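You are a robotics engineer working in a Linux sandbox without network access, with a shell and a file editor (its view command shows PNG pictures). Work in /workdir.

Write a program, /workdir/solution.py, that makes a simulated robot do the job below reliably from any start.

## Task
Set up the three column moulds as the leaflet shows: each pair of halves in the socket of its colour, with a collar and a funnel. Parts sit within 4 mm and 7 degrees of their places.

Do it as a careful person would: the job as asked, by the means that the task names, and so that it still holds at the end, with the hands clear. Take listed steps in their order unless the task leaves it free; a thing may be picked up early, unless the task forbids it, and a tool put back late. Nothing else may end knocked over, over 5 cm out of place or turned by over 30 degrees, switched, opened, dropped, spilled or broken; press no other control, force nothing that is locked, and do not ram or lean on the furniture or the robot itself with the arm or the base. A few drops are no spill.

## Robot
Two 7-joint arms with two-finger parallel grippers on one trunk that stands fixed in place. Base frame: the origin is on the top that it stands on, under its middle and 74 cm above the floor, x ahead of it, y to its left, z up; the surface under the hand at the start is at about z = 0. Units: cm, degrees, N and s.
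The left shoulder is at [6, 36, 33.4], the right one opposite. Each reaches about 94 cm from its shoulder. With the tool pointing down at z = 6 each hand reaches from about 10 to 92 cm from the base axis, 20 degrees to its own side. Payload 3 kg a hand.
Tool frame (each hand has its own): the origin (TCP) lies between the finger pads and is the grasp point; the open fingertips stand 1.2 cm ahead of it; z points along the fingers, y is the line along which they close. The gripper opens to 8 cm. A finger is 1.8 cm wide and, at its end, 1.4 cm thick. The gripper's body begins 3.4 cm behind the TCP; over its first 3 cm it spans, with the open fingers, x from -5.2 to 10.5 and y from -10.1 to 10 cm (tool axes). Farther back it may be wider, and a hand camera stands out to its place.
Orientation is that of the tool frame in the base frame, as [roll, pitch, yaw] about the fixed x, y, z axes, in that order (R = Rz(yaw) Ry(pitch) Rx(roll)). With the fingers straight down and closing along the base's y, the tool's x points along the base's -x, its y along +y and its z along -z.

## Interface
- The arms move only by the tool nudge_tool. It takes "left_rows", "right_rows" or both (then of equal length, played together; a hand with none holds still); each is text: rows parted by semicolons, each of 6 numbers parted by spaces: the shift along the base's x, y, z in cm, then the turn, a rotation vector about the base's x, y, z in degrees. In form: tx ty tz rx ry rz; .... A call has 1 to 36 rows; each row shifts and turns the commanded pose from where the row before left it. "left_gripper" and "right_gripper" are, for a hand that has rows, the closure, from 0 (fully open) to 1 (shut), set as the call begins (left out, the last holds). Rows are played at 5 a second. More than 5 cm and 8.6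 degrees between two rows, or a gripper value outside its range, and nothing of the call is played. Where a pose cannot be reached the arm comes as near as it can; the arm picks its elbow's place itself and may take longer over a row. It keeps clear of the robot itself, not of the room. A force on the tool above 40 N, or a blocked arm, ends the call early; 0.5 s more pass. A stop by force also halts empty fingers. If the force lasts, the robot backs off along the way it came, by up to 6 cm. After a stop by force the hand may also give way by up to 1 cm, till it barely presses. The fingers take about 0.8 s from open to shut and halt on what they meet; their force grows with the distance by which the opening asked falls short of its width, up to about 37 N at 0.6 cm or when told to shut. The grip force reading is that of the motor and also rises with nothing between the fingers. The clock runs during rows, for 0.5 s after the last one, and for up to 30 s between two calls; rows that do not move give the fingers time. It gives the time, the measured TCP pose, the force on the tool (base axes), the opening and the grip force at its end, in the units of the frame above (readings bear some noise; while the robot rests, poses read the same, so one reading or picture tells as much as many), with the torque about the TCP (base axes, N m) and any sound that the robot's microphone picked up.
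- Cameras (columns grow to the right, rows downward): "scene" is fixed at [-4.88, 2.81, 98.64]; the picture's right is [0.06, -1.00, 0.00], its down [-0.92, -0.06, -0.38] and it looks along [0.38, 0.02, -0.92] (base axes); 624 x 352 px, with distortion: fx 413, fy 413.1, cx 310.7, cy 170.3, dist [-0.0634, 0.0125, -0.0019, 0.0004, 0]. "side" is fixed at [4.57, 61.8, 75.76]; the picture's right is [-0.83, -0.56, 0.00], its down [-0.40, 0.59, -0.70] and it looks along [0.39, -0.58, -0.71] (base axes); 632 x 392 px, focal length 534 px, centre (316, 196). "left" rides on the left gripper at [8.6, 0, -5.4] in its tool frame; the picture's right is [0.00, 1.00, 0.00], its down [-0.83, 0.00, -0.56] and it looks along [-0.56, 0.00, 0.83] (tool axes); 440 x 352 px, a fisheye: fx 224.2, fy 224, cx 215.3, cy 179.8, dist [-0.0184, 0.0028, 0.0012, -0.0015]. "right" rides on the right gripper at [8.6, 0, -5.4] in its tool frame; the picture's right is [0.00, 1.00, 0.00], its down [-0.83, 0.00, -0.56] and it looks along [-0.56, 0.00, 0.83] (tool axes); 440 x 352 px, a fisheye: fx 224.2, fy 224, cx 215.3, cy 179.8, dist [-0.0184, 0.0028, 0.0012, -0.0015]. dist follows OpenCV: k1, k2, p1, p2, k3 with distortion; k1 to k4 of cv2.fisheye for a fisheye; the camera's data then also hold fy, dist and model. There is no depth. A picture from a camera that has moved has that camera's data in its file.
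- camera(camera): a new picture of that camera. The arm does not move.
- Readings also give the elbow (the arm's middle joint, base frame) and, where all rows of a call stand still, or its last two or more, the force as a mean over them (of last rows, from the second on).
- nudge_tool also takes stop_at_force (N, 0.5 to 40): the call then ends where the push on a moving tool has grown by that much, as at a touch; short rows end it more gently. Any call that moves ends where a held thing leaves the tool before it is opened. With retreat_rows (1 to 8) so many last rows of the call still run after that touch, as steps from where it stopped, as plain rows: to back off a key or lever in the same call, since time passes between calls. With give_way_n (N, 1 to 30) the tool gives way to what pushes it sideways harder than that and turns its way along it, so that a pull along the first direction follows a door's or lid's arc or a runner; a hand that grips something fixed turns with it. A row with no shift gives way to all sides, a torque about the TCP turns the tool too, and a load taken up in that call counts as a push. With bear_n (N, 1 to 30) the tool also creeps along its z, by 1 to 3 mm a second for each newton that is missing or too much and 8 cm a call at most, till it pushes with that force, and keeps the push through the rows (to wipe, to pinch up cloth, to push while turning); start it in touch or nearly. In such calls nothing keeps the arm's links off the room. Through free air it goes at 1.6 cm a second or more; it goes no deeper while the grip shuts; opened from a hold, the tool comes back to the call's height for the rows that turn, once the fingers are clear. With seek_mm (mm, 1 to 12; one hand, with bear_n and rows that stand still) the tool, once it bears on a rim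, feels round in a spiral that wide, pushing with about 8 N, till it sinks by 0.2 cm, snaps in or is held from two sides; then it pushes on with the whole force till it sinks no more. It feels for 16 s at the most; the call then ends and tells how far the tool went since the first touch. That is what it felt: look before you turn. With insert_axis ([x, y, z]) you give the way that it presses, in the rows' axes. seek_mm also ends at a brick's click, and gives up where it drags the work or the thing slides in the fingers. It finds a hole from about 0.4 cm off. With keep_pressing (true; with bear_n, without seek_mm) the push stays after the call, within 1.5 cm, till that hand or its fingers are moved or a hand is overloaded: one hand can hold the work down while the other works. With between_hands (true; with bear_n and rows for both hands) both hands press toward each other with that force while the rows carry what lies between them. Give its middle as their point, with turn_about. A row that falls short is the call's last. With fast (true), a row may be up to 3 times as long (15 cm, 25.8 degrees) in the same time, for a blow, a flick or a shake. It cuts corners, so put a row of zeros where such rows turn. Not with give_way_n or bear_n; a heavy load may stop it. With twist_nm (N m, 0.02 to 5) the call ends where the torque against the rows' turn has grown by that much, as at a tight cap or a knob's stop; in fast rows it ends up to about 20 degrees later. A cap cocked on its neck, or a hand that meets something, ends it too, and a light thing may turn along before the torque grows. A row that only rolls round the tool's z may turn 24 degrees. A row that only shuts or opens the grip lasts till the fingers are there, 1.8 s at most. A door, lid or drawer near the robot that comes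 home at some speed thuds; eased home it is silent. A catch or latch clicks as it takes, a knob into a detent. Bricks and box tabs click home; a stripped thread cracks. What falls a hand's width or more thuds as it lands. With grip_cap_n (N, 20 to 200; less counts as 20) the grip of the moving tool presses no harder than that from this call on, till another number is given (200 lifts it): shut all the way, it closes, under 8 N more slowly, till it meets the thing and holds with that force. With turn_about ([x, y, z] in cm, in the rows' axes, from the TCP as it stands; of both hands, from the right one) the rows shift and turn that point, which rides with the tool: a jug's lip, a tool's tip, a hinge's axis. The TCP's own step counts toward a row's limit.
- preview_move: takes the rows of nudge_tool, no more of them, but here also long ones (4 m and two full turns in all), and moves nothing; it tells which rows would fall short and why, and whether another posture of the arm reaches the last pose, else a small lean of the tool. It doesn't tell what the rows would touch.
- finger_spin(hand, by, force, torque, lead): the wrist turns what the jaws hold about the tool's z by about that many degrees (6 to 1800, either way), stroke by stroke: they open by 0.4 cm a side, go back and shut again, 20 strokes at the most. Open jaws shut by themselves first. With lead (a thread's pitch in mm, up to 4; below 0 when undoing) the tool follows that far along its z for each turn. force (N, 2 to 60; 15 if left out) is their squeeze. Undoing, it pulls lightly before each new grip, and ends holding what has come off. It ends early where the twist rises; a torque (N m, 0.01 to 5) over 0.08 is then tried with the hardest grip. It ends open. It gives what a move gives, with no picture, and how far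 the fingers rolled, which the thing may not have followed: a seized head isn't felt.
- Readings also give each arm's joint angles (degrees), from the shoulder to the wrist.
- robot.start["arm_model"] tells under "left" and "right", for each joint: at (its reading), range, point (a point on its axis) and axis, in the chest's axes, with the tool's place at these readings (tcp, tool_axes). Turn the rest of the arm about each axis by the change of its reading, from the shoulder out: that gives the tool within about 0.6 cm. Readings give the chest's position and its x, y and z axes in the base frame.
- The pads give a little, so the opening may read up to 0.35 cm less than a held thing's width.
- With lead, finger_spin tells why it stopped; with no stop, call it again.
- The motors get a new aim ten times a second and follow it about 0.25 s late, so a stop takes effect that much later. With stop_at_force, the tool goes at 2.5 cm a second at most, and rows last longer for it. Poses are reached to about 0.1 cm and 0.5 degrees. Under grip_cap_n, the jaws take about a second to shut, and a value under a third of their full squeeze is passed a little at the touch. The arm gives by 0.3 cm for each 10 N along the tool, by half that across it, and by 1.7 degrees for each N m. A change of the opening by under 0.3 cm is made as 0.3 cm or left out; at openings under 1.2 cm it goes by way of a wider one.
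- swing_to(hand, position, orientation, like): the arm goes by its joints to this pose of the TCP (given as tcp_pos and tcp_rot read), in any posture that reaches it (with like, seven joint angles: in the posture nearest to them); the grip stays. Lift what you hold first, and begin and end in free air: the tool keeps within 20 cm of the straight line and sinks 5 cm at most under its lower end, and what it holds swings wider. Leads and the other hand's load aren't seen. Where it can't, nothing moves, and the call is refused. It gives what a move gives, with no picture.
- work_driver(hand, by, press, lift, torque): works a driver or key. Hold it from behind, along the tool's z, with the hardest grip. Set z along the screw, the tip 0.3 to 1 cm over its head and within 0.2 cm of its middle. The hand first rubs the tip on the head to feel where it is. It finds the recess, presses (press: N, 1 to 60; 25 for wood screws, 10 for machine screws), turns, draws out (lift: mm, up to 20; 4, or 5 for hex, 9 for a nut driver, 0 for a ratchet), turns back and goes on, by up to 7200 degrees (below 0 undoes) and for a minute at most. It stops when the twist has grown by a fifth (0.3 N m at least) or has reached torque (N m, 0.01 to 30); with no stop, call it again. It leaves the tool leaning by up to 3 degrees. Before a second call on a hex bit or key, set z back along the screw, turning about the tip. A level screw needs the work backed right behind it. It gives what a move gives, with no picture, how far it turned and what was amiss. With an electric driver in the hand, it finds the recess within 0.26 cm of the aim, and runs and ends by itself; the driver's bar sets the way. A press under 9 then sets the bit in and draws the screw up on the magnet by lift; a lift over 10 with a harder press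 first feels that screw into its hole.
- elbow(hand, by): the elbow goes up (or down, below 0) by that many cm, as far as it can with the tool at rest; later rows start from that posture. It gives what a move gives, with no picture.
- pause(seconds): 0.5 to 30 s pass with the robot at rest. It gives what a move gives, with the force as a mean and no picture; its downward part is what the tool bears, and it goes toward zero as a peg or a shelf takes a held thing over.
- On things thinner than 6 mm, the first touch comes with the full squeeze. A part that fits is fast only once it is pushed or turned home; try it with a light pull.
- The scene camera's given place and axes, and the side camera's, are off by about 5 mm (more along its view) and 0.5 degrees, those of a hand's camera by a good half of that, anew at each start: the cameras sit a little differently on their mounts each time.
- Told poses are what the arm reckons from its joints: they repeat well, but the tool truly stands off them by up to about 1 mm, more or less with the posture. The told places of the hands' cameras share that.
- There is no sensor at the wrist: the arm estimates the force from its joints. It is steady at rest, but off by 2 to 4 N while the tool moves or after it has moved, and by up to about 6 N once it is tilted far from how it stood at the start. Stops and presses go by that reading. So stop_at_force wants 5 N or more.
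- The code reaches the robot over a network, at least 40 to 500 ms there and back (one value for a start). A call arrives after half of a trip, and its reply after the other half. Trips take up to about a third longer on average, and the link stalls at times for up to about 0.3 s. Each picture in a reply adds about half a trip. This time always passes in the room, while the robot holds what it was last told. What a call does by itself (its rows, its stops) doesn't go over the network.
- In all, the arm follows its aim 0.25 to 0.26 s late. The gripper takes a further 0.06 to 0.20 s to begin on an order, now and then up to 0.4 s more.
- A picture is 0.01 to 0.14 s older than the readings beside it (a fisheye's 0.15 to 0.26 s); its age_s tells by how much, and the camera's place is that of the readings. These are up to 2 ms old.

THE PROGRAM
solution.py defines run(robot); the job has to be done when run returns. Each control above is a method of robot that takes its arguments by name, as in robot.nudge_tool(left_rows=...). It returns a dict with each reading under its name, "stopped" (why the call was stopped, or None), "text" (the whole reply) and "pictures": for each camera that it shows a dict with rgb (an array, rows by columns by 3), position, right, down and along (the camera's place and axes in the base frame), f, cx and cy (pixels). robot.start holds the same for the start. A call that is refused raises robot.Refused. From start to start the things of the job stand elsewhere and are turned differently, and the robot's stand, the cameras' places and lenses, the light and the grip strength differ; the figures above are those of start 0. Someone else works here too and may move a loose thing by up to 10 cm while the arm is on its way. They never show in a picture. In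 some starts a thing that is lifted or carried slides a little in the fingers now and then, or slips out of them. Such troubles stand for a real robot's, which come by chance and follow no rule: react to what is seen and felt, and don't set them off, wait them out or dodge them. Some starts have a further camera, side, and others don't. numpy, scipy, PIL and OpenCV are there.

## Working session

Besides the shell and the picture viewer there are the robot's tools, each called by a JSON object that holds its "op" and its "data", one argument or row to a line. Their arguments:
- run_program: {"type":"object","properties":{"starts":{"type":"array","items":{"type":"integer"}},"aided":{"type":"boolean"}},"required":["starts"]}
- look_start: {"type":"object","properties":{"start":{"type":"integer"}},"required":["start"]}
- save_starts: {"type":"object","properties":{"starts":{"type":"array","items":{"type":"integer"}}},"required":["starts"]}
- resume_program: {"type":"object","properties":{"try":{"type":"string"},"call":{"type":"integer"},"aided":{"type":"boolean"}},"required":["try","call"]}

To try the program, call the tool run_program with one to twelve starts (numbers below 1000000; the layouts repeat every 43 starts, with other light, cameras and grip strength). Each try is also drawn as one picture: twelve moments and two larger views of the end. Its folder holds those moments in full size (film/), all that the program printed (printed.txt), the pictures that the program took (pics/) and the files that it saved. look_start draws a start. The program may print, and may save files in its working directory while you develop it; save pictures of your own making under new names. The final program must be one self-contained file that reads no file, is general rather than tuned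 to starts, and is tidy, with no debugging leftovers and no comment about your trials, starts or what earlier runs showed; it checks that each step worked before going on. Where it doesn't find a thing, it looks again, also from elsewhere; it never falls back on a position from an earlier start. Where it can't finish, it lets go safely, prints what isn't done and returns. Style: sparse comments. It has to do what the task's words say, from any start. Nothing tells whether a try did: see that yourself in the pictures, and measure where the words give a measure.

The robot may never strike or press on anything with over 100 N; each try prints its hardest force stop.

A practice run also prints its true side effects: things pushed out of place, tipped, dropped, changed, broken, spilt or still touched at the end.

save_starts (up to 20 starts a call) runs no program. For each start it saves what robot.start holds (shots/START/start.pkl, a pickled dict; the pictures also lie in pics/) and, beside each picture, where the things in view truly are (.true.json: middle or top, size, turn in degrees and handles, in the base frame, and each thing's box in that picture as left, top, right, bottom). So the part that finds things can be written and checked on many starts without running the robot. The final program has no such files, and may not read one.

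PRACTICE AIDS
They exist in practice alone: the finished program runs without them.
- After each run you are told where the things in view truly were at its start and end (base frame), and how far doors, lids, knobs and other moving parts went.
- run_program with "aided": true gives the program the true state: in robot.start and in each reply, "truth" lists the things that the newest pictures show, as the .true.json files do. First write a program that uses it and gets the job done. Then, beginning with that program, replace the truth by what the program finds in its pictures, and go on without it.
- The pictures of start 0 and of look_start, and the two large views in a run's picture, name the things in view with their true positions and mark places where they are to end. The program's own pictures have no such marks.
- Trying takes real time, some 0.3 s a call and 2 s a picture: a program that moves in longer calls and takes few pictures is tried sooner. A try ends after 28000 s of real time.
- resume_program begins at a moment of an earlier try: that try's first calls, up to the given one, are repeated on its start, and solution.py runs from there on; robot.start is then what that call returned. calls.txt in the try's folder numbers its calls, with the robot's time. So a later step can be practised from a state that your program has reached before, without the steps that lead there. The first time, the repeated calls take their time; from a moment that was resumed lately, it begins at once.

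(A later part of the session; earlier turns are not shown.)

```bash
cd /workdir; cat src/g_view.py src/h_fit.py src/i_search.py
```

```text
# ---------------------------------------------------------------- pictures

def sample(image, pixels):
    """The image at these places, interpolated."""
    flat = pixels.reshape(-1, 2).astype(np.float32)
    padded = np.resize(flat, (len(flat) // 1000 + 1, 1000, 2)) if len(flat) else np.zeros((1, 1, 2), np.float32)
    values = cv2.remap(image, padded, None, cv2.INTER_LINEAR)
    return values.reshape((-1,) + image.shape[2:])[:len(flat)].reshape(pixels.shape[:-1] + image.shape[2:])


def ramp(value, low, high):
    return np.clip((value - low) / (high - low), 0, 1)


def colour_classes(rgb, table_pixels):
    """How much each pixel looks like each material, from 0 to 1."""
    rgb = cv2.GaussianBlur(rgb, (0, 0), 0.6)
    some = rgb[::4, ::4].reshape(-1, 3)
    grey = np.median(some[(some.min(1) > 0.72 * some.max(1)) & (some.min(1) > 0.15)], 0)
    R, G, B = np.moveaxis(rgb * (grey.mean() / grey), 2, 0)
    a, b = (R - G) / (R + G + B + 0.05), (R / 2 + G / 2 - B) / (R + G + B + 0.05)
    value = np.max([R, G, B], 0)
    plain = sample(np.dstack([value, np.hypot(a, b)]), table_pixels)
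    plain = plain[plain[:, 1] < 0.05, 0]
    value = value / (np.median(plain) if len(plain) > 30 else grey.mean())
    classes = {
        "green": ramp(-a, 0.03, 0.08) * ramp(b, 0, 0.04),
        "yellow": ramp(b - 1.85 * a, 0.027, 0.06) * ramp(a, 0, 0.03) * ramp(b, 0.09, 0.13),
        "purple": ramp(a - 0.6 * b, 0.025, 0.06) * ramp(b, 0.06, 0.02) * ramp(a, 0, 0.015),
        "funnel": ramp(a - 0.6 * b, 0.05, 0.1) * ramp(a, 0.11, 0.18)}
    uncoloured = 1 - np.max(list(classes.values()), 0)
    greyish = np.maximum(uncoloured, ramp(value, 0.4, 0.3) * 0.7)
    classes["dark"] = ramp(value, 0.9, 0.5) * greyish
    classes["collar"] = ramp(value, 1.05, 0.75) * greyish
    classes["wood"] = ramp(b, 0.06, 0.1) * ramp(a, 0.015, 0.035) * ramp(value, 0.5, 0.7) * uncoloured
    classes["white"] = ramp(value, 1.12, 1.3) * ramp(np.hypot(a, b), 0.08, 0.05)
    classes["table"] = ramp(np.hypot(a, b), 0.08, 0.055) * ramp(value, 0.45, 0.6) * ramp(value, 1.45, 1.3)
    return {name: image.astype(np.float32) for name, image in classes.items()}


class Eye:
    """Where a hand's camera sits in the tool frame."""

    def __init__(self, picture, tool):
        told = pose(picture["position"])
        told[:3, :3] = Rotation.from_matrix(np.array([picture[a] for a in ("right", "down", "along")]).T).as_matrix()
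        self.T = np.linalg.solve(tool, told)


class View:
    def __init__(self, picture, eye, tool, opening):
        self.eye, self.tool = eye, tool
        self.focal, self.centre = np.array([picture["f"], picture["fy"]]), np.array([picture["cx"], picture["cy"]])
        self.distortion = np.r_[picture["dist"][::-1], 1]
        self.rgb = picture["rgb"].astype(np.float32) / 255
        self.size = np.array(self.rgb.shape[1::-1])
        gripper = placed(tool, finger_boxes(opening) + [box(3.2, 10.2, (-13, -3.4))])
        self.gripper = np.concatenate([apply(frame, CUBE.quads * (half + 0.03)) for frame, half in gripper])
        table = self.project(np.mgrid[12:42:2, -44:45:2, 0:1].reshape(3, -1).T)
        self.likeness = colour_classes(self.rgb, table[self.shows(table)])

    @property
    def camera(self):
        return self.tool @ self.eye.T

    def cover(self, part):
        """Counts a held part as a piece of the gripper."""
        self.gripper = np.concatenate([self.gripper, apply(part.T, MESHES[part.kind, part.colour].quads)])

    def project(self, points):
        camera = self.camera
        local = (points - camera[:3, 3]) @ camera[:3, :3]
        r = np.hypot(local[..., 0], local[..., 1]) + 1e-9
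        angle = np.arctan2(r, local[..., 2]).clip(0, 1.3)
        return local[..., :2] * (angle * np.polyval(self.distortion, angle ** 2) / r)[..., None] * self.focal + self.centre

    def shows(self, pixels, border=4):
        inside = ((pixels > border) & (pixels < self.size - 1 - border)).all(-1)
        return inside & (np.linalg.norm(pixels - self.centre, axis=-1) < self.focal[0] - border)

    def hidden(self, points, things):
        """Which of the points lie behind the gripper or behind a face of the things."""
        origin = self.camera[:3, 3]
        rays = points - origin
        lengths = np.linalg.norm(rays, axis=1)
        rays = rays / lengths[:, None]
        groups = [self.gripper]
        for thing in things:
            shape, to = MESHES[thing.kind, thing.colour], thing.T[:3, 3] - origin
            if (np.linalg.norm(np.cross(rays, to), axis=1) < shape.radius).any():
                groups.append(apply(thing.T, shape.quads))
        Q = np.concatenate(groups) - origin
        N = np.cross(Q[:, 2] - Q[:, 0], Q[:, 3] - Q[:, 1])
        offset = (N * Q[:, 0]).sum(1)
        Q, N, offset = (a[offset < -1e-6] for a in (Q, N, offset))
        sides = np.cross(np.roll(Q, -1, 1), Q)
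        i, j = np.nonzero((rays @ sides[:, 0].T >= -1e-9) & (rays @ sides[:, 2].T >= -1e-9))
        hit = (np.einsum("nk,nsk->ns", rays[i], sides[j][:, 1::2]) >= -1e-9).all(1)
        i, j = i[hit], j[hit]
        depth = offset[j] / np.minimum((rays[i] * N[j]).sum(1), -1e-12)
        return np.bincount(i, depth < lengths[i] - 0.12, len(points)) > 0


def facing(edges, origins):
    """For cameras at origins (thing's axes): which edge points are on the outline, and which on a crease."""
    first, second = (origins @ N.T - (edges.points * N).sum(1) for N in (edges.first, edges.second))
    flat = ~edges.first.any(1)
    outline = ((first > 0) != (second > 0)) & ~flat
    crease = ((first > 0) | flat) & (second > 0) & ((edges.first * edges.second).sum(1) < 0.88)
    return outline, crease


Trace = namedtuple("Trace", "points pixels normals outline weight")


def trace(view, thing, things):
    """The edge points of the thing that the view shows, with their normals in the picture, pointing outward."""
    edges = MESHES[thing.kind, thing.colour].edges
    outline, crease = facing(edges, np.linalg.solve(thing.T, view.camera[:, 3])[:3])
    points = apply(thing.T, edges.points)
    pixels = view.project(points)
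    keep = np.flatnonzero((outline | crease) & view.shows(pixels))
    keep = keep[~view.hidden(points[keep], [thing] + [t for t in things if t is not thing])]
    along, out = (view.project(points[keep] + 0.01 * v[keep] @ thing.T[:3, :3].T) - pixels[keep]
                  for v in (edges.tangents, edges.first + edges.second))
    normals = unit(along)[:, ::-1] * (1, -1)
    normals *= np.where((normals * out).sum(1) < 0, -1, 1)[:, None]
    weight = np.minimum(np.linalg.norm(along, axis=1) * 20, 1)
    return Trace(edges.points[keep], pixels[keep], normals, outline[keep], weight)

# ---------------------------------------------------------------- fitting shapes to pictures

FREE, RESTING, UPRIGHT = (1, 1, 1, 15, 15, 15), (1, 1, 0.02, 0.15, 0.15, 4), (1, 1, 0.01, 0.01, 0.01, 4)


def find_edges(view, thing, seen, radius):
    """How far along each normal the picture's edge lies, and how much to trust it."""
    steps = np.arange(-radius - 2.5, radius + 2.6, 0.5)
    across = seen.pixels[:, None] + steps[:, None] * seen.normals[:, None]
    beside = (seen.normals[:, ::-1] * (1, -1))[:, None]
    profile = sample(view.rgb, np.stack([across - beside, across, across + beside])).mean(0)
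    slope = np.linalg.norm(profile[:, 5:-1] - profile[:, 1:-5] + profile[:, 4:-2] - profile[:, 2:-4], axis=2)
    before, peak, after = slope[:, :-2], slope[:, 1:-1], slope[:, 2:]
    trust = np.clip((peak - 0.035) / 0.1, 0, 1) * (peak >= before) * (peak > after)
    if thing.kind in EXTENT:
        likeness = sample(view.likeness[thing.colour or thing.kind], across)
        trust *= np.maximum(likeness[:, :-8], likeness[:, 2:-6]).clip(0.7 * bool(thing.seat))
    best = (trust * peak ** 0.5 * np.exp(-(steps[4:-4] / (radius + 0.5)) ** 2)).argmax(1)
    before, peak, after, trust = (a[np.arange(len(best)), best] for a in (before, peak, after, trust))
    return steps[4:-4][best] + 0.25 * np.clip((before - after) / np.minimum(before - 2 * peak + after, -1e-9), -1, 1), trust


def fit(thing, views, others, spread, radii=(4, 2.5, 1.5, 1.5), axes=np.eye(3), eye=None):
    """Moves the thing, and the eye if one is given, so that its edges lie on those in the views.

    spread: how far off its pose may be, as three shifts and three turns along the axes.
    """
    start, eye_start = thing.T, eye.T if eye else None
    basis = np.kron(np.eye(2), axes)
    prior = np.zeros((12, 12))
    prior[:6, :6] = basis @ np.diag(np.power(spread, -2.0)) @ basis.T
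    prior[6:, 6:] = np.eye(6) * (4 if eye else 1e9)
    for radius in radii if views else ():
        rows, misses, weights = [], [], []
        for view in views:
            seen = trace(view, thing, others)
            miss, trust = find_edges(view, thing, seen, radius)
            points = apply(thing.T, seen.points)
            pull = ((view.project(points[:, None] + 0.01 * np.eye(3)) - seen.pixels[:, None]) @ seen.normals[..., None])[..., 0] * 100
            turn = [np.radians(np.cross(points - T[:3, 3], pull)) for T in (thing.T, view.camera)]
            rows.append(np.c_[pull, turn[0], -pull @ view.tool[:3, :3], -turn[1] @ view.tool[:3, :3]])
            misses.append(miss)
            weights.append(trust * seen.weight * np.where(seen.outline | (thing.kind == "stand"), 1, 0.5))
        J, miss, weight = map(np.concatenate, (rows, misses, weights))
        drift = np.concatenate([*difference(start, thing.T), *(difference(eye_start, eye.T) if eye else [np.zeros(6)])])
        step = np.zeros(12)
        for scale in radius * np.array([1, 0.6, 0.4, 0.3]):
            w = weight / (1 + ((miss - J @ step) / scale) ** 2) ** 2 / max(radius / 2, 1) ** 2
            step = np.linalg.solve(J.T @ (J * w[:, None]) + prior, J.T @ (w * miss) - prior @ drift)
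        thing.T = displaced(thing.T, step[:3], step[3:6])
        if eye:
            eye.T = displaced(eye.T, step[6:9], step[9:])


def agreement(thing, views, others):
    """The share of the thing's edges that the views bear out, and how many edge points that rests on."""
    hits, total = 0, 1e-6
    for view in views:
        seen = trace(view, thing, others)
        miss, trust = find_edges(view, thing, seen, 1.5)
        weight = seen.weight * np.where(seen.outline | (thing.kind == "stand"), 1, 0.4)
        hits, total = hits + weight @ (trust * np.exp(-(miss / 1.1) ** 2)), total + weight.sum()
    return hits / (total + 5), total


def presence(part, views, others):
    """The share of the part's skin that shows in its colour; a half where the views show none of it."""
    shape, hits, total = MESHES[part.kind, part.colour], 2, 4
    points, normals = apply(part.T, shape.skin), shape.skin_normals @ part.T[:3, :3].T
    for view in views:
        shown = points[((unit(view.camera[:3, 3] - points) * normals).sum(1) > 0.25) & view.shows(view.project(points))]
        shown = shown[~view.hidden(shown, [part] + [t for t in others if t is not part])]
        hits, total = hits + sample(view.likeness[part.colour or part.kind], view.project(shown)).sum(), total + len(shown)
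    return hits / total


def calibrate(eye, stand, views, others, rng):
    """Finds how a camera really sits, from its views of the stand from far and near; gives their agreement."""
    told, seen, results = eye.T, stand.T, []
    for attempt in range(80):
        doubt = min(attempt, 1)
        eye.T = displaced(told, rng.normal(0, 0.4 * doubt, 3))
        stand.T = displaced(seen, rng.normal(0, 0.5 * doubt, 3) * (1, 1, 0))
        for radii in ((10, 8, 6, 4), (4, 3, 2, 1.5, 1.5)):
            fit(stand, views, others, UPRIGHT, radii, eye=eye)
        results.append((agreement(stand, views, others)[0], eye.T, stand.T))
        if results[-1][0] > 0.82:
            break
    score, eye.T, stand.T = max(results, key=lambda result: result[0])
    return score

# ---------------------------------------------------------------- searching the table

CELL = 0.4
GRID_LOW, GRID_SIZE = np.array([4, -58, 0.2]), (150, 290, 42)
PART_COUNT = {("half", "green"): 2, ("half", "yellow"): 2, ("half", "purple"): 2, ("collar", None): 3, ("funnel", None): 3}
HOLDERS = {"half": ("rack", "stand"), "collar": (), "funnel": ("tray", "half")}
REST_HEIGHTS = {"half": {"table": 5.5, "rack": 6.3, "stand": SEAT_HEIGHT["half"]},
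                "collar": {"table": 0.8, "tray": 2.4, "stand": SEAT_HEIGHT["collar"]},
                "funnel": {"table": 2.25, "tray": 2.6, "stand": SEAT_HEIGHT["funnel"]}}


def evidence(views, names):
    """For each material, how surely the views together put it in each cell of the space over the table."""
    cells = np.indices(GRID_SIZE, np.float32).reshape(3, -1).T * CELL + GRID_LOW.astype(np.float32)
    sums, weights = np.zeros((2, len(names), len(cells)), np.float32)
    for view in views:
        free = np.ones(view.rgb.shape[:2], np.float32)
        for quad in view.project(view.gripper):
            cv2.fillConvexPoly(free, np.rint(quad).astype(np.int32), 0)
        free = cv2.erode(free, np.ones((9, 9)))
        coloured = np.max([view.likeness[name] for name in COLOURS + ("funnel",)], 0)
        distance = np.linalg.norm(cells - view.camera[:3, 3].astype(np.float32), axis=1)
        for near in np.array_split(np.flatnonzero(distance < 58), 20):
            pixels = view.project(cells[near])
            shown = view.shows(pixels)
            near, (column, row) = near[shown], np.rint(pixels[shown]).astype(int).T
            weight = free[row, column] * (30 / np.maximum(distance[near], 25)) ** 2
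            for k, name in enumerate(names):
                own = view.likeness[name][row, column]
                sums[k, near] += weight * own
                weights[k, near] += weight * (1 - 0.6 * np.maximum(coloured[row, column] - own, 0))
    return {name: (total / (weight + 0.15)) ** 2 for name, total, weight in zip(names, sums, weights)}


def cell_offsets(points):
    return np.rint(points / CELL).astype(np.int32) @ np.array([GRID_SIZE[1] * GRID_SIZE[2], GRID_SIZE[2], 1], np.int32)


def cell_places(index):
    return np.stack(np.unravel_index(index, GRID_SIZE), -1) * CELL + GRID_LOW


def summed(volume, offsets, anchors):
    return sum(volume.take(offset + anchors, mode="clip") for offset in offsets)


def around(x, y, z):
    return np.vstack([grid((-x, x), np.linspace(-y, y, 7)[1:-1], z), grid(np.linspace(-x, x, 7)[1:-1], (-y, y), z)])


# Where a fixture shows which material: (material, weight, points).
SIGNS = {
    "stand": [(colour, 1, grid(x + np.array([-1.4, 0, 1.4]), (-3.65, 3.65), 3.3)) for colour, x in SOCKET_X.items()]
             + [("white", 1, grid((-12, -4.25, 4.25, 12), (-4, -2, 0, 2, 4), 3.3)), ("white", -1, around(14.2, 6.2, 3.3))],
    "rack": [("wood", 1, around(6.7, 7.7, 2.6)), ("wood", 0.5, grid((-4, 0, 4), (-2.8, 2.8), 2.6)),
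             ("wood", -1, around(8.5, 9.5, 2.6))],
    "tray": [("wood", 1, around(6.8, 9.3, 1.4)), ("wood", 0.5, grid(0, (-7, -3.3, 0, 3.3, 7), 1.4)),
             ("wood", -1, around(8.5, 11, 1.4))],
    "leaflet": [("white", 1, apply(LEAFLET_FACE, grid(np.linspace(-20, 20, 15), 0, (0.9, 6, 12)))),
                ("white", 1, apply(LEAFLET_FACE, grid((-20, 20), 0, np.arange(1, 13, 2)))),
                ("white", -1, apply(LEAFLET_FACE, grid((-22.5, 22.5), 0, np.arange(1, 9, 2)))),
                ("white", -1, grid(np.linspace(-20, 20, 15), -11, 0.2))],
}


def sign_score(thing, views):
    """How well the views show the fixture's materials where they belong."""
    score = 0
    for name, weight, points in SIGNS[thing.kind]:
        pixels = [view.project(apply(thing.T, points)) for view in views]
        values = [sample(view.likeness[name], at[view.shows(at)]) for view, at in zip(views, pixels)]
        score += weight * np.concatenate(values + [[0]]).mean()
    return score


def find_fixture(kind, found, views, others):
    """The fixture, where it agrees best with the views."""
    anchors = cell_offsets(grid(np.arange(0, GRID_SIZE[0], 2), np.arange(0, GRID_SIZE[1], 2), 0) * CELL)
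    turns = spin("z", np.arange(0, 180 if kind in ("rack", "tray") else 360, 4))
    scores = np.zeros((len(turns), len(anchors)), np.float32)
    for name, weight, points in SIGNS[kind]:
        for score, offsets in zip(scores, cell_offsets(apply(turns, points) - (0, 0, GRID_LOW[2]))):
            score += weight * summed(found[name], offsets, anchors) / len(points)
    places = cell_places(anchors) * (1, 1, 0)
    scores[:, point_gap(places, solids_of(t for t in others if t.kind not in EXTENT)) < 3] = -9
    starts = []
    for turn, anchor in zip(*np.unravel_index(np.argsort(-scores, axis=None)[:300], scores.shape)):
        T = pose(places[anchor]) @ turns[turn]
        if len(starts) < 5 and all(np.dot(apart(T, other), (1, 0.1)) > 3 for other in starts):
            starts.append(T)
    tried = [Thing(kind, None, T) for T in starts]
    for thing in tried:
        fit(thing, views, others, UPRIGHT, (8, 6, 4, 3, 2))
        thing.score = agreement(thing, views, others)[0]
    return max(tried, key=lambda thing: thing.score + sign_score(thing, views))


def orientations(step, most, rolls):
    """Poses whose z axes lean by up to most degrees, about step apart, each with these rolls."""
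    leans = [spin("z", a) @ spin("y", lean) for lean in np.arange(0, most + 1, step)
             for a in np.linspace(0, 360, max(round(360 / step * np.sin(np.radians(lean))), 1), endpoint=False)]
    return (np.array(leans)[:, None] @ spin("z", np.asarray(rolls, float))).reshape(-1, 4, 4)


# The search poses of a part, points in its material (the first is the anchor) and points just outside it.
Probe = namedtuple("Probe", "turns inside outside twins")
PROBES = {
    "half": Probe(orientations(11.25, 90, np.arange(0, 180, 15)),
                  np.vstack([[(0, 0, 0)], grid((-1.7, 1.7), 0, (5.1, -5.1, 2)), grid((-1.7, 1.7), (-0.5, 0.5), (-3, 0, 4.8))]),
                  np.vstack([grid((-2.9, 2.9), 0, (-4, 0, 3, 5)), grid((-1.3, 1.3), (-1.6, 1.6), (-4, 0, 3, 5)),
                             grid((-1.5, 0, 1.5), 0, (-6.3, 6.3))]),
                  pose(turn=[(0, 0, 0), (0, 0, 180), (180, 0, 0), (0, 180, 0)])),
    "collar": Probe(orientations(15, 90, np.arange(0, 360, 10)),
                    np.vstack([[(0, 1.92, 0.4)], grid((-2.3, 2.3), (-1.9, 1.9), 0.4), [(0, -1.92, 0.4)],
                               around(2.32, 1.92, (-0.4, 0.5))]),
                    np.vstack([around(3.3, 2.9, 0.6), around(2.3, 1.9, 1.8)[::2], around(1, 0.6, 0.8)[::5]]), np.eye(4)[None]),
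    "funnel": Probe(orientations(15, 180, [0]),
                    np.vstack([[(0, 0, 0)], ring(circle(2.1, np.r_[0:360:90]), 1.9), [(0, 0, -1.9), (0, 0, -1.2)],
                               ring(circle(2.1, np.r_[45:360:90]), 1.9), ring(circle(1.1, np.r_[0:360:90]), -0.3)]),
                    np.vstack([ring(circle(r, np.r_[0:360:45]), z) for r, z in ((3.1, 1.8), (2.3, -0.8), (1.5, -2), (2, 3))]),
                    np.eye(4)[None]),
}


def likely_poses(kind, found, vague, count):
    """Distinct poses in which a part fills the cells found for its material and leaves those round it empty."""
    turns, inside, outside, twins = PROBES[kind]
    contrast = found - uniform_filter(found.reshape(GRID_SIZE), (15, 15, 1)).ravel()
    anchors = np.flatnonzero(contrast > 0.15)
    anchors = anchors[np.argsort(-contrast[anchors])[:8000]].astype(np.int32)
    within, without = (cell_offsets(apply(turns, points - inside[0])) for points in (inside, outside))
    filled = np.maximum(found, vague)
    rough = np.zeros((len(turns), len(anchors)), np.float32)
    for row, ins, outs in zip(rough, within[:, :7], without[:, ::len(outside) // 5]):
        row += summed(filled, ins, anchors) - summed(found, outs, anchors)
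    turn, anchor = np.nonzero(rough > max(1, np.percentile(rough[::5, ::3], 96) if rough.size else 0))
    anchor = anchors[anchor]
    score = (summed(filled, (column[turn] for column in within.T), anchor) / len(inside)
             - summed(found, (column[turn] for column in without.T), anchor) / len(outside)
             + 0.1 * (turns[turn, 2, 2] > 0.999))
    order = np.argsort(-score)[:60000]
    poses = pose(cell_places(anchor[order])) @ turns[turn[order]] @ pose(-inside[0])
    poses = poses[(poses[:, 2, :3] @ inside.T).min(1) + poses[:, 2, 3] > -0.2]
    chosen, nearby = [], np.zeros(len(poses))
    while len(poses) and len(chosen) * len(twins) < count:
        best = poses[0].copy()
        chosen.append(best)
        distance = np.linalg.norm(poses[:, :3, 3] - best[:3, 3], axis=1)
        alike = np.einsum("nij,ij->nj", poses[:, :3, :3], best[:3, :3])
        alike = alike[:, 2] > 0.85 if kind == "funnel" else np.abs(alike).min(1) > 0.93
        nearby += distance < 2.5
        keep = ~(alike & (distance < 1.1)) & (nearby * len(twins) < 10)
        poses, nearby = poses[keep], nearby[keep]
    return [T @ twin for T in chosen for twin in twins]


def best_views(views, point, count, within=np.inf):
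    def distance(view):
        return np.linalg.norm(view.camera[:3, 3] - point)

    shown = [view for view in views if view.shows(view.project(point), 14) and not view.hidden(point[None], [])[0]]
    return sorted((view for view in shown if distance(view) < within), key=distance)[:count]


def overlap(first, second):
    return box_gap(first.solids(), second.solids()) < -0.35 and apart(first.T, second.T)[0] < 8


def cells_in(boxes):
    filled = np.zeros(GRID_SIZE, bool)
    for frame, half in boxes:
        corners = (apply(frame, CORNERS * half) - GRID_LOW) / CELL
        low, high = np.clip([corners.min(0), corners.max(0) + 1], 0, GRID_SIZE).astype(int)
        places = (np.moveaxis(np.indices(high - low), 0, -1) + low) * CELL + GRID_LOW
        filled[tuple(map(slice, low, high))] |= point_gap(places, [(frame, half)]) == 0
    return filled.ravel()


def best_fit(part, starts, views, others, radii=(4, 3, 2, 1.5), spread=FREE, axes=np.eye(3)):
    """Fits the part from each start and keeps the best; in doubt, the upright or the first."""
    results = []
    firm = [TABLE] + solids_of(t for t in others if t.kind not in (*EXTENT, *HOLDERS[part.kind]))
    for part.T in starts:
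        fit(part, views, others, spread, radii, axes)
        score = agreement(part, views, others)[0] - (box_gap(part.solids(), firm) < -0.6)
        results.append((score + 0.05 * (part.T[2, 2] > 0.98) + 0.02 * (not results), score, part.T))
    _, part.score, part.T = max(results, key=lambda result: result[0])


def polish(part, views, others):
    """Tries the part's look-alike poses, and poses a little way off, for a better fit."""
    best_fit(part, part.T @ PROBES[part.kind].twins, views, others)
    nudges = np.vstack([np.eye(3), -np.eye(3)])
    for _ in range(3):
        before = part.score
        starts = [*displaced(part.T, 0.5 * nudges), *displaced(part.T, (0, 0, 0), 14 * nudges)]
        best_fit(part, [part.T] + starts, views, others)
        if part.score < before + 0.02:
            break


def settle(part, views, others, *earlier):
    """Sets the part level on what it stands on, if the views bear that out about as well as its free pose."""
    levels, results = REST_HEIGHTS[part.kind], [(part.score - 0.12, part.score, part.T)]
    for T in (part.T, *earlier):
        under = [t.kind for t in others if t.kind in levels and point_gap(T[:3, 3] * (1, 1, 0), t.solids()) < 0.05]
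        drop = T[2, 3] - levels[(under + ["table"])[0]]
        if lean_of(T) < 11 and abs(drop) < 0.8:
            part.T = raised(levelled(T), -drop)
            fit(part, views, others, RESTING, (6, 4, 2.5, 1.5, 1.5))
            results.append((agreement(part, views, others)[0],) * 2 + (part.T,))
    _, part.score, part.T = max(results, key=lambda result: result[0])


def find_parts(kind, colour, wanted, found, views, others):
    """The likeliest further parts of one sort, the surest first."""
    def apart_from_all(part):
        return not any(overlap(part, other) for other in parts + others if other.kind in EXTENT)

    vague = np.float32(0.4) * cells_in(solids_of(t for t in others if t.kind in HOLDERS[kind]))
    found = found * ~cells_in(solids_of(others) + FEET)
    tried, parts = [], []
    for T in likely_poses(kind, found, vague, 20 * wanted + 30):
        near = best_views(views, T[:3, 3], 4)
        if len(near) > 1:
            tried.append(Thing(kind, colour, T))
            best_fit(tried[-1], [T], near, others, (4, 3, 2))
    for part in sorted(tried, key=lambda part: -part.score):
        if len(parts) <= wanted and part.score > 0.2 and apart_from_all(part):
            near = best_views(views, part.T[:3, 3], 5)
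            polish(part, near, others + parts)
            settle(part, near, others + parts)
            afloat = box_gap(part.solids(), [TABLE] + solids_of(others + parts)) > 0.6
            part.score -= 0.15 * afloat + max(0.75 - presence(part, near, others + parts), 0)
            if apart_from_all(part):
                parts.append(part)
    return sorted(parts, key=lambda part: -part.score)
```

```bash
cd /workdir; cat dev/log.py dev/drop.py dev/vis.py dev/show.py dev/sum.sh dev/why.sh; cat dev/ed.py
```

```text
# ================= DEV ONLY
import time, pickle, builtins, traceback
np.set_printoptions(suppress=True, precision=2, linewidth=200)
LOG = open('log.txt', 'w'); SHOTS = []; TRUTH = [None]; T0 = time.time()
NAMES={'column stand':'stand','shell holder':'rack','funnel holder':'tray','column mould leaflet':'leaflet','column collar':'collar','pouring funnel':'funnel'}
def log(*a): builtins.print(*a, file=LOG, flush=True)
SAID=[]
def print(*a):
    log('!!', *a); SAID.append(a)
    if len(SAID)<7 or 'All' in a[0]: builtins.print(*(str(x)[:110] for x in a))
def yaw_of(T): return np.degrees(np.arctan2(T[1,0],T[0,0]))
def err(p):
    c=[t for t in TRUTH[0] or [] if ('half' if 'half' in t['name'] else NAMES.get(t['name']))==p.kind and (not p.colour or p.colour in t['name'])]
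    if not c: return ''
    t=min(c,key=lambda t:np.linalg.norm(t['centre']-p.T[:3,3]));dy=(yaw_of(p.T)-t['yaw']+180)%360-180
    if p.kind in('collar','rack','tray'): dy=(dy+90)%180-90
    if p.kind=='funnel': dy=0
    d=p.T[:3,3]-t['centre']
    if p.kind not in EXTENT: d[2]=0
    return f"ERR {d} y{dy:.1f} true tilt {t['tilt']}"
def desc(p): return f"{p} {p.T[:3,3]} yaw {yaw_of(p.T):.1f} tilt {np.degrees(np.arccos(p.T[2,2].clip(-1,1))):.1f} s{p.score:.2f} {p.seat or ''}"
def wrap(cls, name, after):
    f = getattr(cls, name)
    def g(self, *a, **k):
        t=time.time(); r = f(self, *a, **k); after(self, r, time.time()-t, *a); return r
    setattr(cls, name, g)
def picture(self, hand):
    self.state = self.robot.pause(seconds=0.5)
    r = self.robot.camera(camera=hand); TRUTH[0] = r.get('truth'); pic = dict(r['pictures'][hand])
    import sys
    tag = sys._getframe(2).f_code.co_name + '<' + sys._getframe(3).f_code.co_name
    SHOTS.append(dict(tag=tag, hand=hand, pic=pic, state={k:v for k,v in self.state.items() if k not in('pictures','truth','text')}, truth=r.get('truth')))
    log(f"  shot {len(SHOTS)-1} {tag} t{self.state['time_s']} {hand} {self.state[hand+'_tcp_pos']} gap {self.opening(hand)}")
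    return pic
Body.picture = picture
def st(b,h): return f"{b.state[h+'_tcp_pos']} F{b.state[h+'_ft_force']} gap {b.opening(h)} margin {joint_margin(b.joints(h)):.0f} {(b.state['stopped'] or '')[:60]}"
wrap(Body,'feel',lambda s,r,t,h,*T: log('  feel',st(s,h),'left',difference(s.tool(h),T[-1])[0]))
wrap(Body,'grip',lambda s,r,t,h,o: log('  grip',o,st(s,h),s.state[h+'_grasp_force']))
_move=Body.move
def move(s,h,*T,**k):
    try: _move(s,h,*T,**k)
    except Setback: log('  MOVE FAILED',st(s,h),difference(s.tool(h),T[-1]),s.joints(h),s.state['text'][:300]); raise
Body.move=move
_hop=Body.hop
def hop(s,h,q):
    _hop(s,h,q)
    if travel(s.joints(h),q)>15: log('  HOP OFF',s.joints(h),q)
Body.hop=hop
wrap(World,'follow',lambda s,r,t,p,v: log('    follow',len(v),'' if r else 'FAILED',desc(p),err(p)))
wrap(World,'track',lambda s,r,t,p,v: log('    track',len(v),'' if r else 'FAILED',desc(p),np.round(agreement(p,v,s.things),2),err(p)))
wrap(World,'update',lambda s,r,t,v: log(f'UPDATE {len(v)} views {t:.0f}s missing',dict(s.missing()),'hints',s.hints,''.join('\n      '+desc(p) for p in s.things)))
wrap(Job,'look_at_load',lambda s,r,t,*a: log('    held',desc(s.load.part),'grasp',s.load.grasp.tool[:3,3],err(s.load.part)))
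wrap(Job,'choose_pick',lambda s,r,t,*a: log('PICK',a,r.hand,desc(r.part),'w',r.grasp.width,'at',r.grasp.tool[:3,3],'lean',lean_of(r.grasp.tool).round(),lean_of(r.part.T@r.grasp.tool).round(),f'{t:.1f}s'))
wrap(Job,'choose_goal',lambda s,r,t,*a: log('GOAL',r.seat,r.T[:3,3],'tilt',lean_of(r.T).round(),'lean',lean_of(r.T@s.load.grasp.tool).round(),f'{t:.1f}s'))
wrap(Job,'aim',lambda s,r,t,g,v: log('    aim',[np.linalg.solve(s.world.one('stand').T,T)[:3,3] for T in r]))
STATES=[]
def snap(cls,name):
    f=getattr(cls,name)
    def g(s,*a):
        w=s.world; L=s.load
        STATES.append(dict(name=name,args=a,shot=len(SHOTS),things=[(t.kind,t.colour,t.T,t.seat,t.score) for t in w.things],state={k:v for k,v in s.body.state.items() if k not in('pictures','truth','text')},
            eyes={h:e.T for h,e in s.eyes.items()},hand=s.hand,shunned=list(s.shunned),origin=s.origin,jams=s.jams,load=L and (L.hand,(L.part.kind,L.part.colour,L.part.T),tuple(L.grasp))))
        log(f'state {len(STATES)-1}')
        return f(s,*a)
    setattr(cls,name,g)
for n in('choose_pick','choose_goal','recover'): snap(Job,n)
_run=run
def run(robot):
    swing_to=robot.swing_to
    try: _run(robot)
    except Exception: log(traceback.format_exc()); builtins.print('CRASH')
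    finally:
        log('END real',round(time.time()-T0)); pickle.dump(SHOTS,open('shots.pkl','wb')); pickle.dump(STATES,open('states.pkl','wb'))

DROPS=Counter(); _put=Job.put_down
def put_down(s,goal):
    part=s.load.part
    if not hasattr(s,'r'): s.r=np.random.default_rng(int(abs(s.body.robot.start['left_tcp_pos'][0])*1000))
    if goal.seat and DROPS[part.kind]<{'half':2}.get(part.kind,1) and s.r.random()<.45:
        DROPS[part.kind]+=1
        tool=s.body.tool(s.hand); d=(goal.T[:3,3]-tool[:3,3])*(1,1,0)*s.r.uniform(.15,.9)
        try: s.body.move(s.hand,displaced(tool,d))
        except Setback: pass
        s.body.grip(s.hand,8); log('!! DROPPED ON PURPOSE',part,s.body.tool(s.hand)[:3,3]); s.body.state=s.body.robot.pause(seconds=1)
        raise Setback('dropped')
    _put(s,goal)
Job.put_down=put_down
import sys,pickle,time,glob,json
sys.path.insert(0,'/workdir/dev')
from mont import mont
PARTS=sorted(glob.glob('/workdir/src/[a-y]_*.py'))
exec(''.join(open(f).read() for f in PARTS))
np.set_printoptions(suppress=True,precision=2,linewidth=160)
NAMES={'column stand':'stand','shell holder':'rack','funnel holder':'tray','column mould leaflet':'leaflet','column collar':'collar','pouring funnel':'funnel'}
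def from_truth(truth):
    out=[]
    for t in truth:
        kind='half' if 'half' in t['name'] else NAMES.get(t['name'])
        if not kind: continue
        c=np.array(t['centre'],float)
        if kind not in EXTENT: c[2]=0
        th=Thing(kind,t['name'].split()[0] if kind=='half' else None,pose(c,(0,0,t['yaw']+90*(kind=='leaflet')*0))); th.tilt=t['tilt']; out.append(th)
    return out
def load(run,count=None):
    S=pickle.load(open(glob.glob(f'/workdir/runs/{run}')[0]+'/shots.pkl','rb'));eyes={};views=[]
    for s in S[:count]:
        h=s['hand'];T=pose(s['state'][h+'_tcp_pos']);T[:3,:3]=Rotation.from_euler('xyz',s['state'][h+'_tcp_rot'],degrees=True).as_matrix()
        eyes.setdefault(h,Eye(s['pic'],T))
        v=View(s['pic'],eyes[h],T,s['state'][h+'_finger_gap']);v.tag,v.hand,v.truth,v.state=s['tag'],h,s['truth'],s['state'];views.append(v)
    return views,eyes
def all_truth(views):
    out=[]
    for v in views:
        for t in from_truth(v.truth):
            if not any(o.kind==t.kind and np.linalg.norm(o.T[:3,3]-t.T[:3,3])<.5 for o in out): out.append(t)
    return out
def draw(view,things,scale=2,crop=None,others=(),gamma=.8):
    im=cv2.resize((view.rgb[:,:,::-1]**gamma*255).astype(np.uint8),None,fx=scale,fy=scale,interpolation=cv2.INTER_CUBIC)
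    for t in things:
        tr=trace(view,t,list(things)+list(others))
        for u,o in zip(tr.pixels,tr.outline): cv2.circle(im,tuple(np.round((u+.5)*scale-.5).astype(int)),1,(255,0,0) if o else (255,255,0),-1)
    if crop is not None:
        u=view.project(crop[0]); x,y=np.clip(u-crop[1],0,view.size-2*crop[1]).astype(int)*scale; im=im[y:y+2*crop[1]*scale,x:x+2*crop[1]*scale]
    return im
def yaw_of(T): return np.degrees(np.arctan2(T[1,0],T[0,0]))
def calibrated(run):
    views,eyes=load(run);truth=all_truth(views[:16]);st=[t for t in truth if t.kind=='stand'][0]
    for h in eyes:
        vs=[v for v in views[:16] if v.hand==h and v.tag in('mid','stand')]
        if vs: fit(st,vs,[],UPRIGHT,(8,6,4,3,2,1.5,1.5),eye=eyes[h])
    return views,eyes,truth

def restore(run,i,pictures=True):
    """A Job as it was at a logged state."""
    S=pickle.load(open(glob.glob(f'/workdir/runs/{run}')[0]+'/states.pkl','rb'))[i]
    class R: start=S['state']
    job=Job(R); views=[]
    if pictures:
        views,eyes=load(run)
        for h in S['eyes']: eyes[h].T=S['eyes'][h]
        job.eyes=eyes
    for k,c,T,seat,score in S['things']:
        t=Thing(k,c,T); t.seat,t.score=seat,score; job.world.things.append(t)
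    job.world.overview=views[:16]; job.hand,job.shunned,job.origin,job.jams=S['hand'],S['shunned'],S['origin'],S['jams']
    if S['load']:
        job.load=Pick(S['load'][0],Thing(*S['load'][1]),Grasp(*S['load'][2])); job.world.held=job.load.part
    return job,views,S

def judge_pic(view,thing,others,half=70,scale=3):
    im=cv2.resize((view.rgb[:,:,::-1]**.8*255).astype(np.uint8),None,fx=scale,fy=scale,interpolation=cv2.INTER_CUBIC)
    lk=cv2.resize((view.likeness.get(thing.colour or thing.kind,view.likeness['white'])*255).astype(np.uint8),None,fx=scale,fy=scale)[...,None].repeat(3,2)
    tr=trace(view,thing,others); miss,trust=find_edges(view,thing,tr,1.5)
    for u,g in zip(tr.pixels,trust*np.exp(-(miss/1.1)**2)): cv2.circle(im,tuple(np.round((u+.5)*scale-.5).astype(int)),1,(0,int(255*g),int(255*(1-g))) if g<.5 else (255,255,0),-1)
    u=view.project(thing.T[:3,3]); x,y=np.clip(u-half,0,view.size-2*half).astype(int)*scale; s=np.s_[y:y+2*half*scale,x:x+2*half*scale]
    return cv2.putText(im[s].copy(),str(np.round(agreement(thing,[view],others),2)),(3,14),0,.5,(255,255,255),1),lk[s]
import sys,pickle,cv2
sys.path.insert(0,'dev')
from mont import mont
S=pickle.load(open(sys.argv[1]+'/shots.pkl','rb'))
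idx=[int(a) for a in sys.argv[4:]]
mont([cv2.putText(S[i]['pic']['rgb'][:,:,::-1].copy(),f"{i} {S[i]['tag']}",(3,14),0,.45,(0,0,255),1) for i in idx],int(sys.argv[2]),'tmp/a.png',float(sys.argv[3]))
# usage: sum.sh NNN
for d in /workdir/runs/$1_*; do echo "== $(basename $d) picks $(grep -c ^PICK $d/log.txt) $(grep ^END $d/log.txt)"; grep -E "^!!|Error|HOP OFF" $d/log.txt | cut -c1-130 | uniq -c | head -${2:-12}; done
# usage: why.sh run [before] [max]
grep -B${2:-4} -m${3:-4} "^!! Setback" /workdir/runs/$1/log.txt | cut -c1-175
def sub(p,*pairs):
    p='/workdir/'+p; s=open(p).read()
    for a,b in pairs:
        assert s.count(a)==1,(p,a,s.count(a)); s=s.replace(a,b)
    open(p,'w').write(s)
def between(p,a,b,new):
    p='/workdir/'+p; s=open(p).read(); i=s.index(a); j=s.index(b,i) if b else len(s)
    open(p,'w').write(s[:i]+new+s[j:])
```

```bash
cd /workdir; sed -n 1,90p runs/021_start103/log.txt | cut -c1-220
```

```text
  shot 0 scan<first_look t14.6 left [30.51, -2.57, 31.99] gap 8.0
  shot 1 scan<first_look t20.4 left [30.52, 2.62, 31.96] gap 8.0
  shot 2 scan<first_look t26.1 left [35.01, -0.02, 31.97] gap 8.0
  shot 3 scan<first_look t30.5 left [33.02, -28.0, 32.01] gap 8.0
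  shot 4 scan<first_look t36.3 left [28.52, -25.42, 31.99] gap 8.0
  HOP OFF [ 36.9  -1.5   9.3 119.6 -50.1  32.4 -79.2] [ 13.91  -1.76  32.18 119.68 -49.43  32.17 -79.49]
  shot 5 scan<first_look t50.5 left [28.51, -30.6, 31.99] gap 8.0
  shot 6 scan<first_look t63.8 left [26.02, 16.24, 17.18] gap 8.0
  shot 7 scan<first_look t72.2 left [25.15, 10.29, 17.23] gap 8.0
  shot 8 scan<first_look t86.1 right [30.58, -2.58, 31.98] gap 8.0
  shot 9 scan<first_look t92.6 right [35.01, -0.06, 32.0] gap 8.0
  shot 10 scan<first_look t102.0 right [30.5, 2.59, 32.02] gap 8.0
  shot 11 scan<first_look t108.3 right [28.46, 27.38, 31.98] gap 8.0
  shot 12 scan<first_look t114.0 right [32.98, 30.03, 31.96] gap 8.0
  shot 13 scan<first_look t120.5 right [28.52, 32.62, 32.0] gap 8.0
  shot 14 scan<first_look t128.0 right [26.11, 16.34, 17.16] gap 8.0
  shot 15 scan<first_look t136.1 right [25.19, 10.38, 17.18] gap 8.0
    follow 5  stand [25.64 13.37 -0.  ] yaw -8.1 tilt 0.0 s0.89  ERR [ 0.04 -0.03  0.  ] y-0.1 true tilt 0
UPDATE 16 views 76s missing {('half', 'green'): 1} hints [array([26.92, 36.08])] 
      stand [25.64 13.37 -0.  ] yaw -8.1 tilt 0.0 s0.89 
      leaflet [58.92  8.29  0.  ] yaw -86.3 tilt 0.0 s0.65 
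      tray [ 33.88 -17.73   0.  ] yaw 88.6 tilt 0.0 s0.75 
      rack [32.53 32.48 -0.  ] yaw 90.1 tilt 0.0 s0.74 
      green half [32.51 28.89  6.3 ] yaw -90.0 tilt 0.0 s0.68 
      yellow half [26.93 28.91  6.3 ] yaw 89.5 tilt 0.0 s0.71 
      yellow half [38.14 36.09  6.3 ] yaw -89.7 tilt 0.0 s0.67 
      purple half [38.14 28.89  6.3 ] yaw 89.4 tilt 0.0 s0.69 
      purple half [32.53 36.08  6.3 ] yaw 89.8 tilt 0.0 s0.68 
      collar [ 33.99 -14.12   2.39] yaw 88.4 tilt 0.0 s0.87 
      collar [ 43.13 -13.57   2.4 ] yaw -76.5 tilt 0.0 s0.86 
      collar [ 26.29 -12.45   2.4 ] yaw 115.5 tilt 0.0 s0.76 
      funnel [ 40.37 -21.55   2.6 ] yaw 1.5 tilt 0.0 s0.64 
      funnel [ 27.29 -21.3    2.6 ] yaw -3.6 tilt 0.0 s0.63 
      funnel [ 33.69 -21.59   2.6 ] yaw 0.6 tilt 0.0 s0.63 
  shot 16 scan<survey t171.6 right [25.43, 33.46, 19.96] gap 8.0
  shot 17 scan<survey t177.6 right [29.91, 36.07, 20.03] gap 8.0
  shot 18 scan<survey t185.1 right [25.43, 38.67, 20.01] gap 8.0
    follow 5  rack [32.55 32.49 -0.  ] yaw 90.1 tilt 0.0 s0.86  ERR [ 0.05 -0.01  0.  ] y0.1 true tilt 0
    follow 5  tray [ 33.88 -17.73   0.  ] yaw 88.6 tilt 0.0 s0.86  
    follow 5  stand [25.65 13.36 -0.  ] yaw -8.1 tilt 0.0 s0.90  ERR [ 0.05 -0.04  0.  ] y-0.1 true tilt 0
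    follow 5  funnel [ 33.76 -21.48   2.6 ] yaw 0.6 tilt 0.0 s0.60  ERR [-0.04  0.02 -0.  ] y0.0 true tilt 0
    follow 5  funnel [ 27.29 -21.3    2.6 ] yaw -3.8 tilt 0.0 s0.63  ERR [ 0.09  0.   -0.  ] y0.0 true tilt 0
    follow 5  funnel [ 40.37 -21.54   2.6 ] yaw 1.5 tilt 0.0 s0.64  ERR [-0.03  0.16 -0.  ] y0.0 true tilt 0
    follow 5  collar [ 26.29 -12.45   2.4 ] yaw 115.5 tilt 0.0 s0.76  ERR [-0.01 -0.05 -0.  ] y0.5 true tilt 0
    follow 5  collar [ 43.13 -13.57   2.4 ] yaw -76.5 tilt 0.0 s0.86  ERR [ 0.03 -0.07  0.  ] y0.5 true tilt 0
    follow 5  collar [ 33.99 -14.12   2.39] yaw 88.4 tilt 0.0 s0.87  ERR [-0.01 -0.02 -0.01] y-0.6 true tilt 0
    follow 5  purple half [32.53 36.09  6.3 ] yaw 90.5 tilt 0.0 s0.68  ERR [ 0.03 -0.01 -0.  ] y0.5 true tilt 0
    follow 5  purple half [38.17 28.88  6.29] yaw 90.1 tilt 0.0 s0.73  ERR [ 0.07 -0.02 -0.01] y0.1 true tilt 0
    follow 5  yellow half [38.16 36.09  6.29] yaw -90.0 tilt 0.0 s0.66  ERR [ 0.06 -0.01 -0.01] y-0.0 true tilt 0
    follow 5  yellow half [26.94 28.87  6.3 ] yaw 89.8 tilt 0.0 s0.69  ERR [ 0.04 -0.03  0.  ] y-0.2 true tilt 0
    follow 5  green half [32.54 28.87  6.3 ] yaw -89.7 tilt 0.0 s0.66  ERR [ 0.04 -0.03 -0.  ] y0.3 true tilt 0
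UPDATE 19 views 8s missing {} hints [] 
      stand [25.65 13.36 -0.  ] yaw -8.1 tilt 0.0 s0.90 
      leaflet [58.92  8.29  0.  ] yaw -86.3 tilt 0.0 s0.65 
      tray [ 33.88 -17.73   0.  ] yaw 88.6 tilt 0.0 s0.86 
      rack [32.55 32.49 -0.  ] yaw 90.1 tilt 0.0 s0.86 
      green half [32.54 28.87  6.3 ] yaw -89.7 tilt 0.0 s0.66 
      yellow half [26.94 28.87  6.3 ] yaw 89.8 tilt 0.0 s0.69 
      yellow half [38.16 36.09  6.29] yaw -90.0 tilt 0.0 s0.66 
      purple half [38.17 28.88  6.29] yaw 90.1 tilt 0.0 s0.73 
      purple half [32.53 36.09  6.3 ] yaw 90.5 tilt 0.0 s0.68 
      collar [ 33.99 -14.12   2.39] yaw 88.4 tilt 0.0 s0.87 
      collar [ 43.13 -13.57   2.4 ] yaw -76.5 tilt 0.0 s0.86 
      collar [ 26.29 -12.45   2.4 ] yaw 115.5 tilt 0.0 s0.76 
      funnel [ 40.37 -21.54   2.6 ] yaw 1.5 tilt 0.0 s0.64 
      funnel [ 27.29 -21.3    2.6 ] yaw -3.8 tilt 0.0 s0.63 
      funnel [ 33.76 -21.48   2.6 ] yaw 0.6 tilt 0.0 s0.60 
      green half [26.93 36.08  6.3 ] yaw -90.0 tilt 0.0 s0.69 
state 0
PICK ('half', 'green') right green half [26.93 36.08  6.3 ] yaw -90.0 tilt 0.0 s0.69  w 4.0 at [0.   0.2  5.05] lean 0.0 0.0 1.4s
  grip 5.0 [27.11, 36.08, 25.03] F[0.1, -0.1, 0.8] gap 5.0 margin 32  0.1
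  shot 19 pick_up<work t202.8 right [27.11, 36.08, 25.03] gap 5.0
    follow 1  green half [26.93 36.09  6.3 ] yaw -90.0 tilt 0.0 s0.68  ERR [ 0.03 -0.01 -0.  ] y0.0 true tilt 0
  shot 20 pick_up<work t206.6 right [27.15, 36.08, 14.08] gap 5.0
    follow 2  green half [26.93 36.08  6.3 ] yaw -89.9 tilt 0.0 s0.69  ERR [ 0.03 -0.02 -0.  ] y0.1 true tilt 0
  feel [27.16, 36.07, 11.3] F[-1.0, 0.3, 1.3] gap 5.0 margin 26  left [-0.02  0.01  0.05]
  grip 0 [27.18, 36.06, 11.32] F[-0.8, 0.1, 1.3] gap 3.93 margin 26  43.8
  shot 21 look_at_load<g t216.9 right [27.13, 36.04, 24.99] gap 3.93
    held green half [26.72 36.04 19.8 ] yaw -90.1 tilt 1.0 s0.83  grasp [-0.01  0.5   5.18] ERR [-0.08 -0.06 -0.2 ] y-0.1 true tilt 0
state 1
GOAL green [17.11 13.66  6.7 ] tilt 0.0 lean 1.0 0.1s
  shot 22 look_at_load<g t223.4 right [17.02, 13.18, 25.18] gap 3.93
    held green half [17.07 13.69 20.01] yaw 172.1 tilt 0.2 s0.82  grasp [-0.02  0.5   5.17] ERR [ 0.07  0.19 -0.19] y0.1 true tilt 1
    follow 1  stand [25.64 13.33 -0.  ] yaw -8.1 tilt 0.0 s0.88  ERR [ 0.04 -0.07  0.  ] y-0.1 true tilt 0
    aim [array([-8.5 , -0.98,  6.7 ]), array([-8.5 , -0.98,  6.7 ])]
  feel [17.05, 13.03, 16.55] F[0.2, -0.5, 0.8] gap 3.93 margin 38  left [-0.01  0.04  0.02]
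  shot 23 look_at_load<g t231.0 right [17.07, 13.01, 16.56] gap 3.93
    held green half [17.13 13.47 11.38] yaw 171.7 tilt 0.5 s0.82  grasp [-0.02  0.5   5.17] ERR [ 0.13  0.17 -0.22] y-0.3 true tilt 1
    follow 2  stand [25.66 13.35 -0.01] yaw -8.1 tilt 0.0 s0.89  ERR [ 0.06 -0.05  0.  ] y-0.1 true tilt 0
    aim [array([-8.5 , -0.98,  6.7 ]), array([-8.5 , -0.98,  6.7 ])]
```

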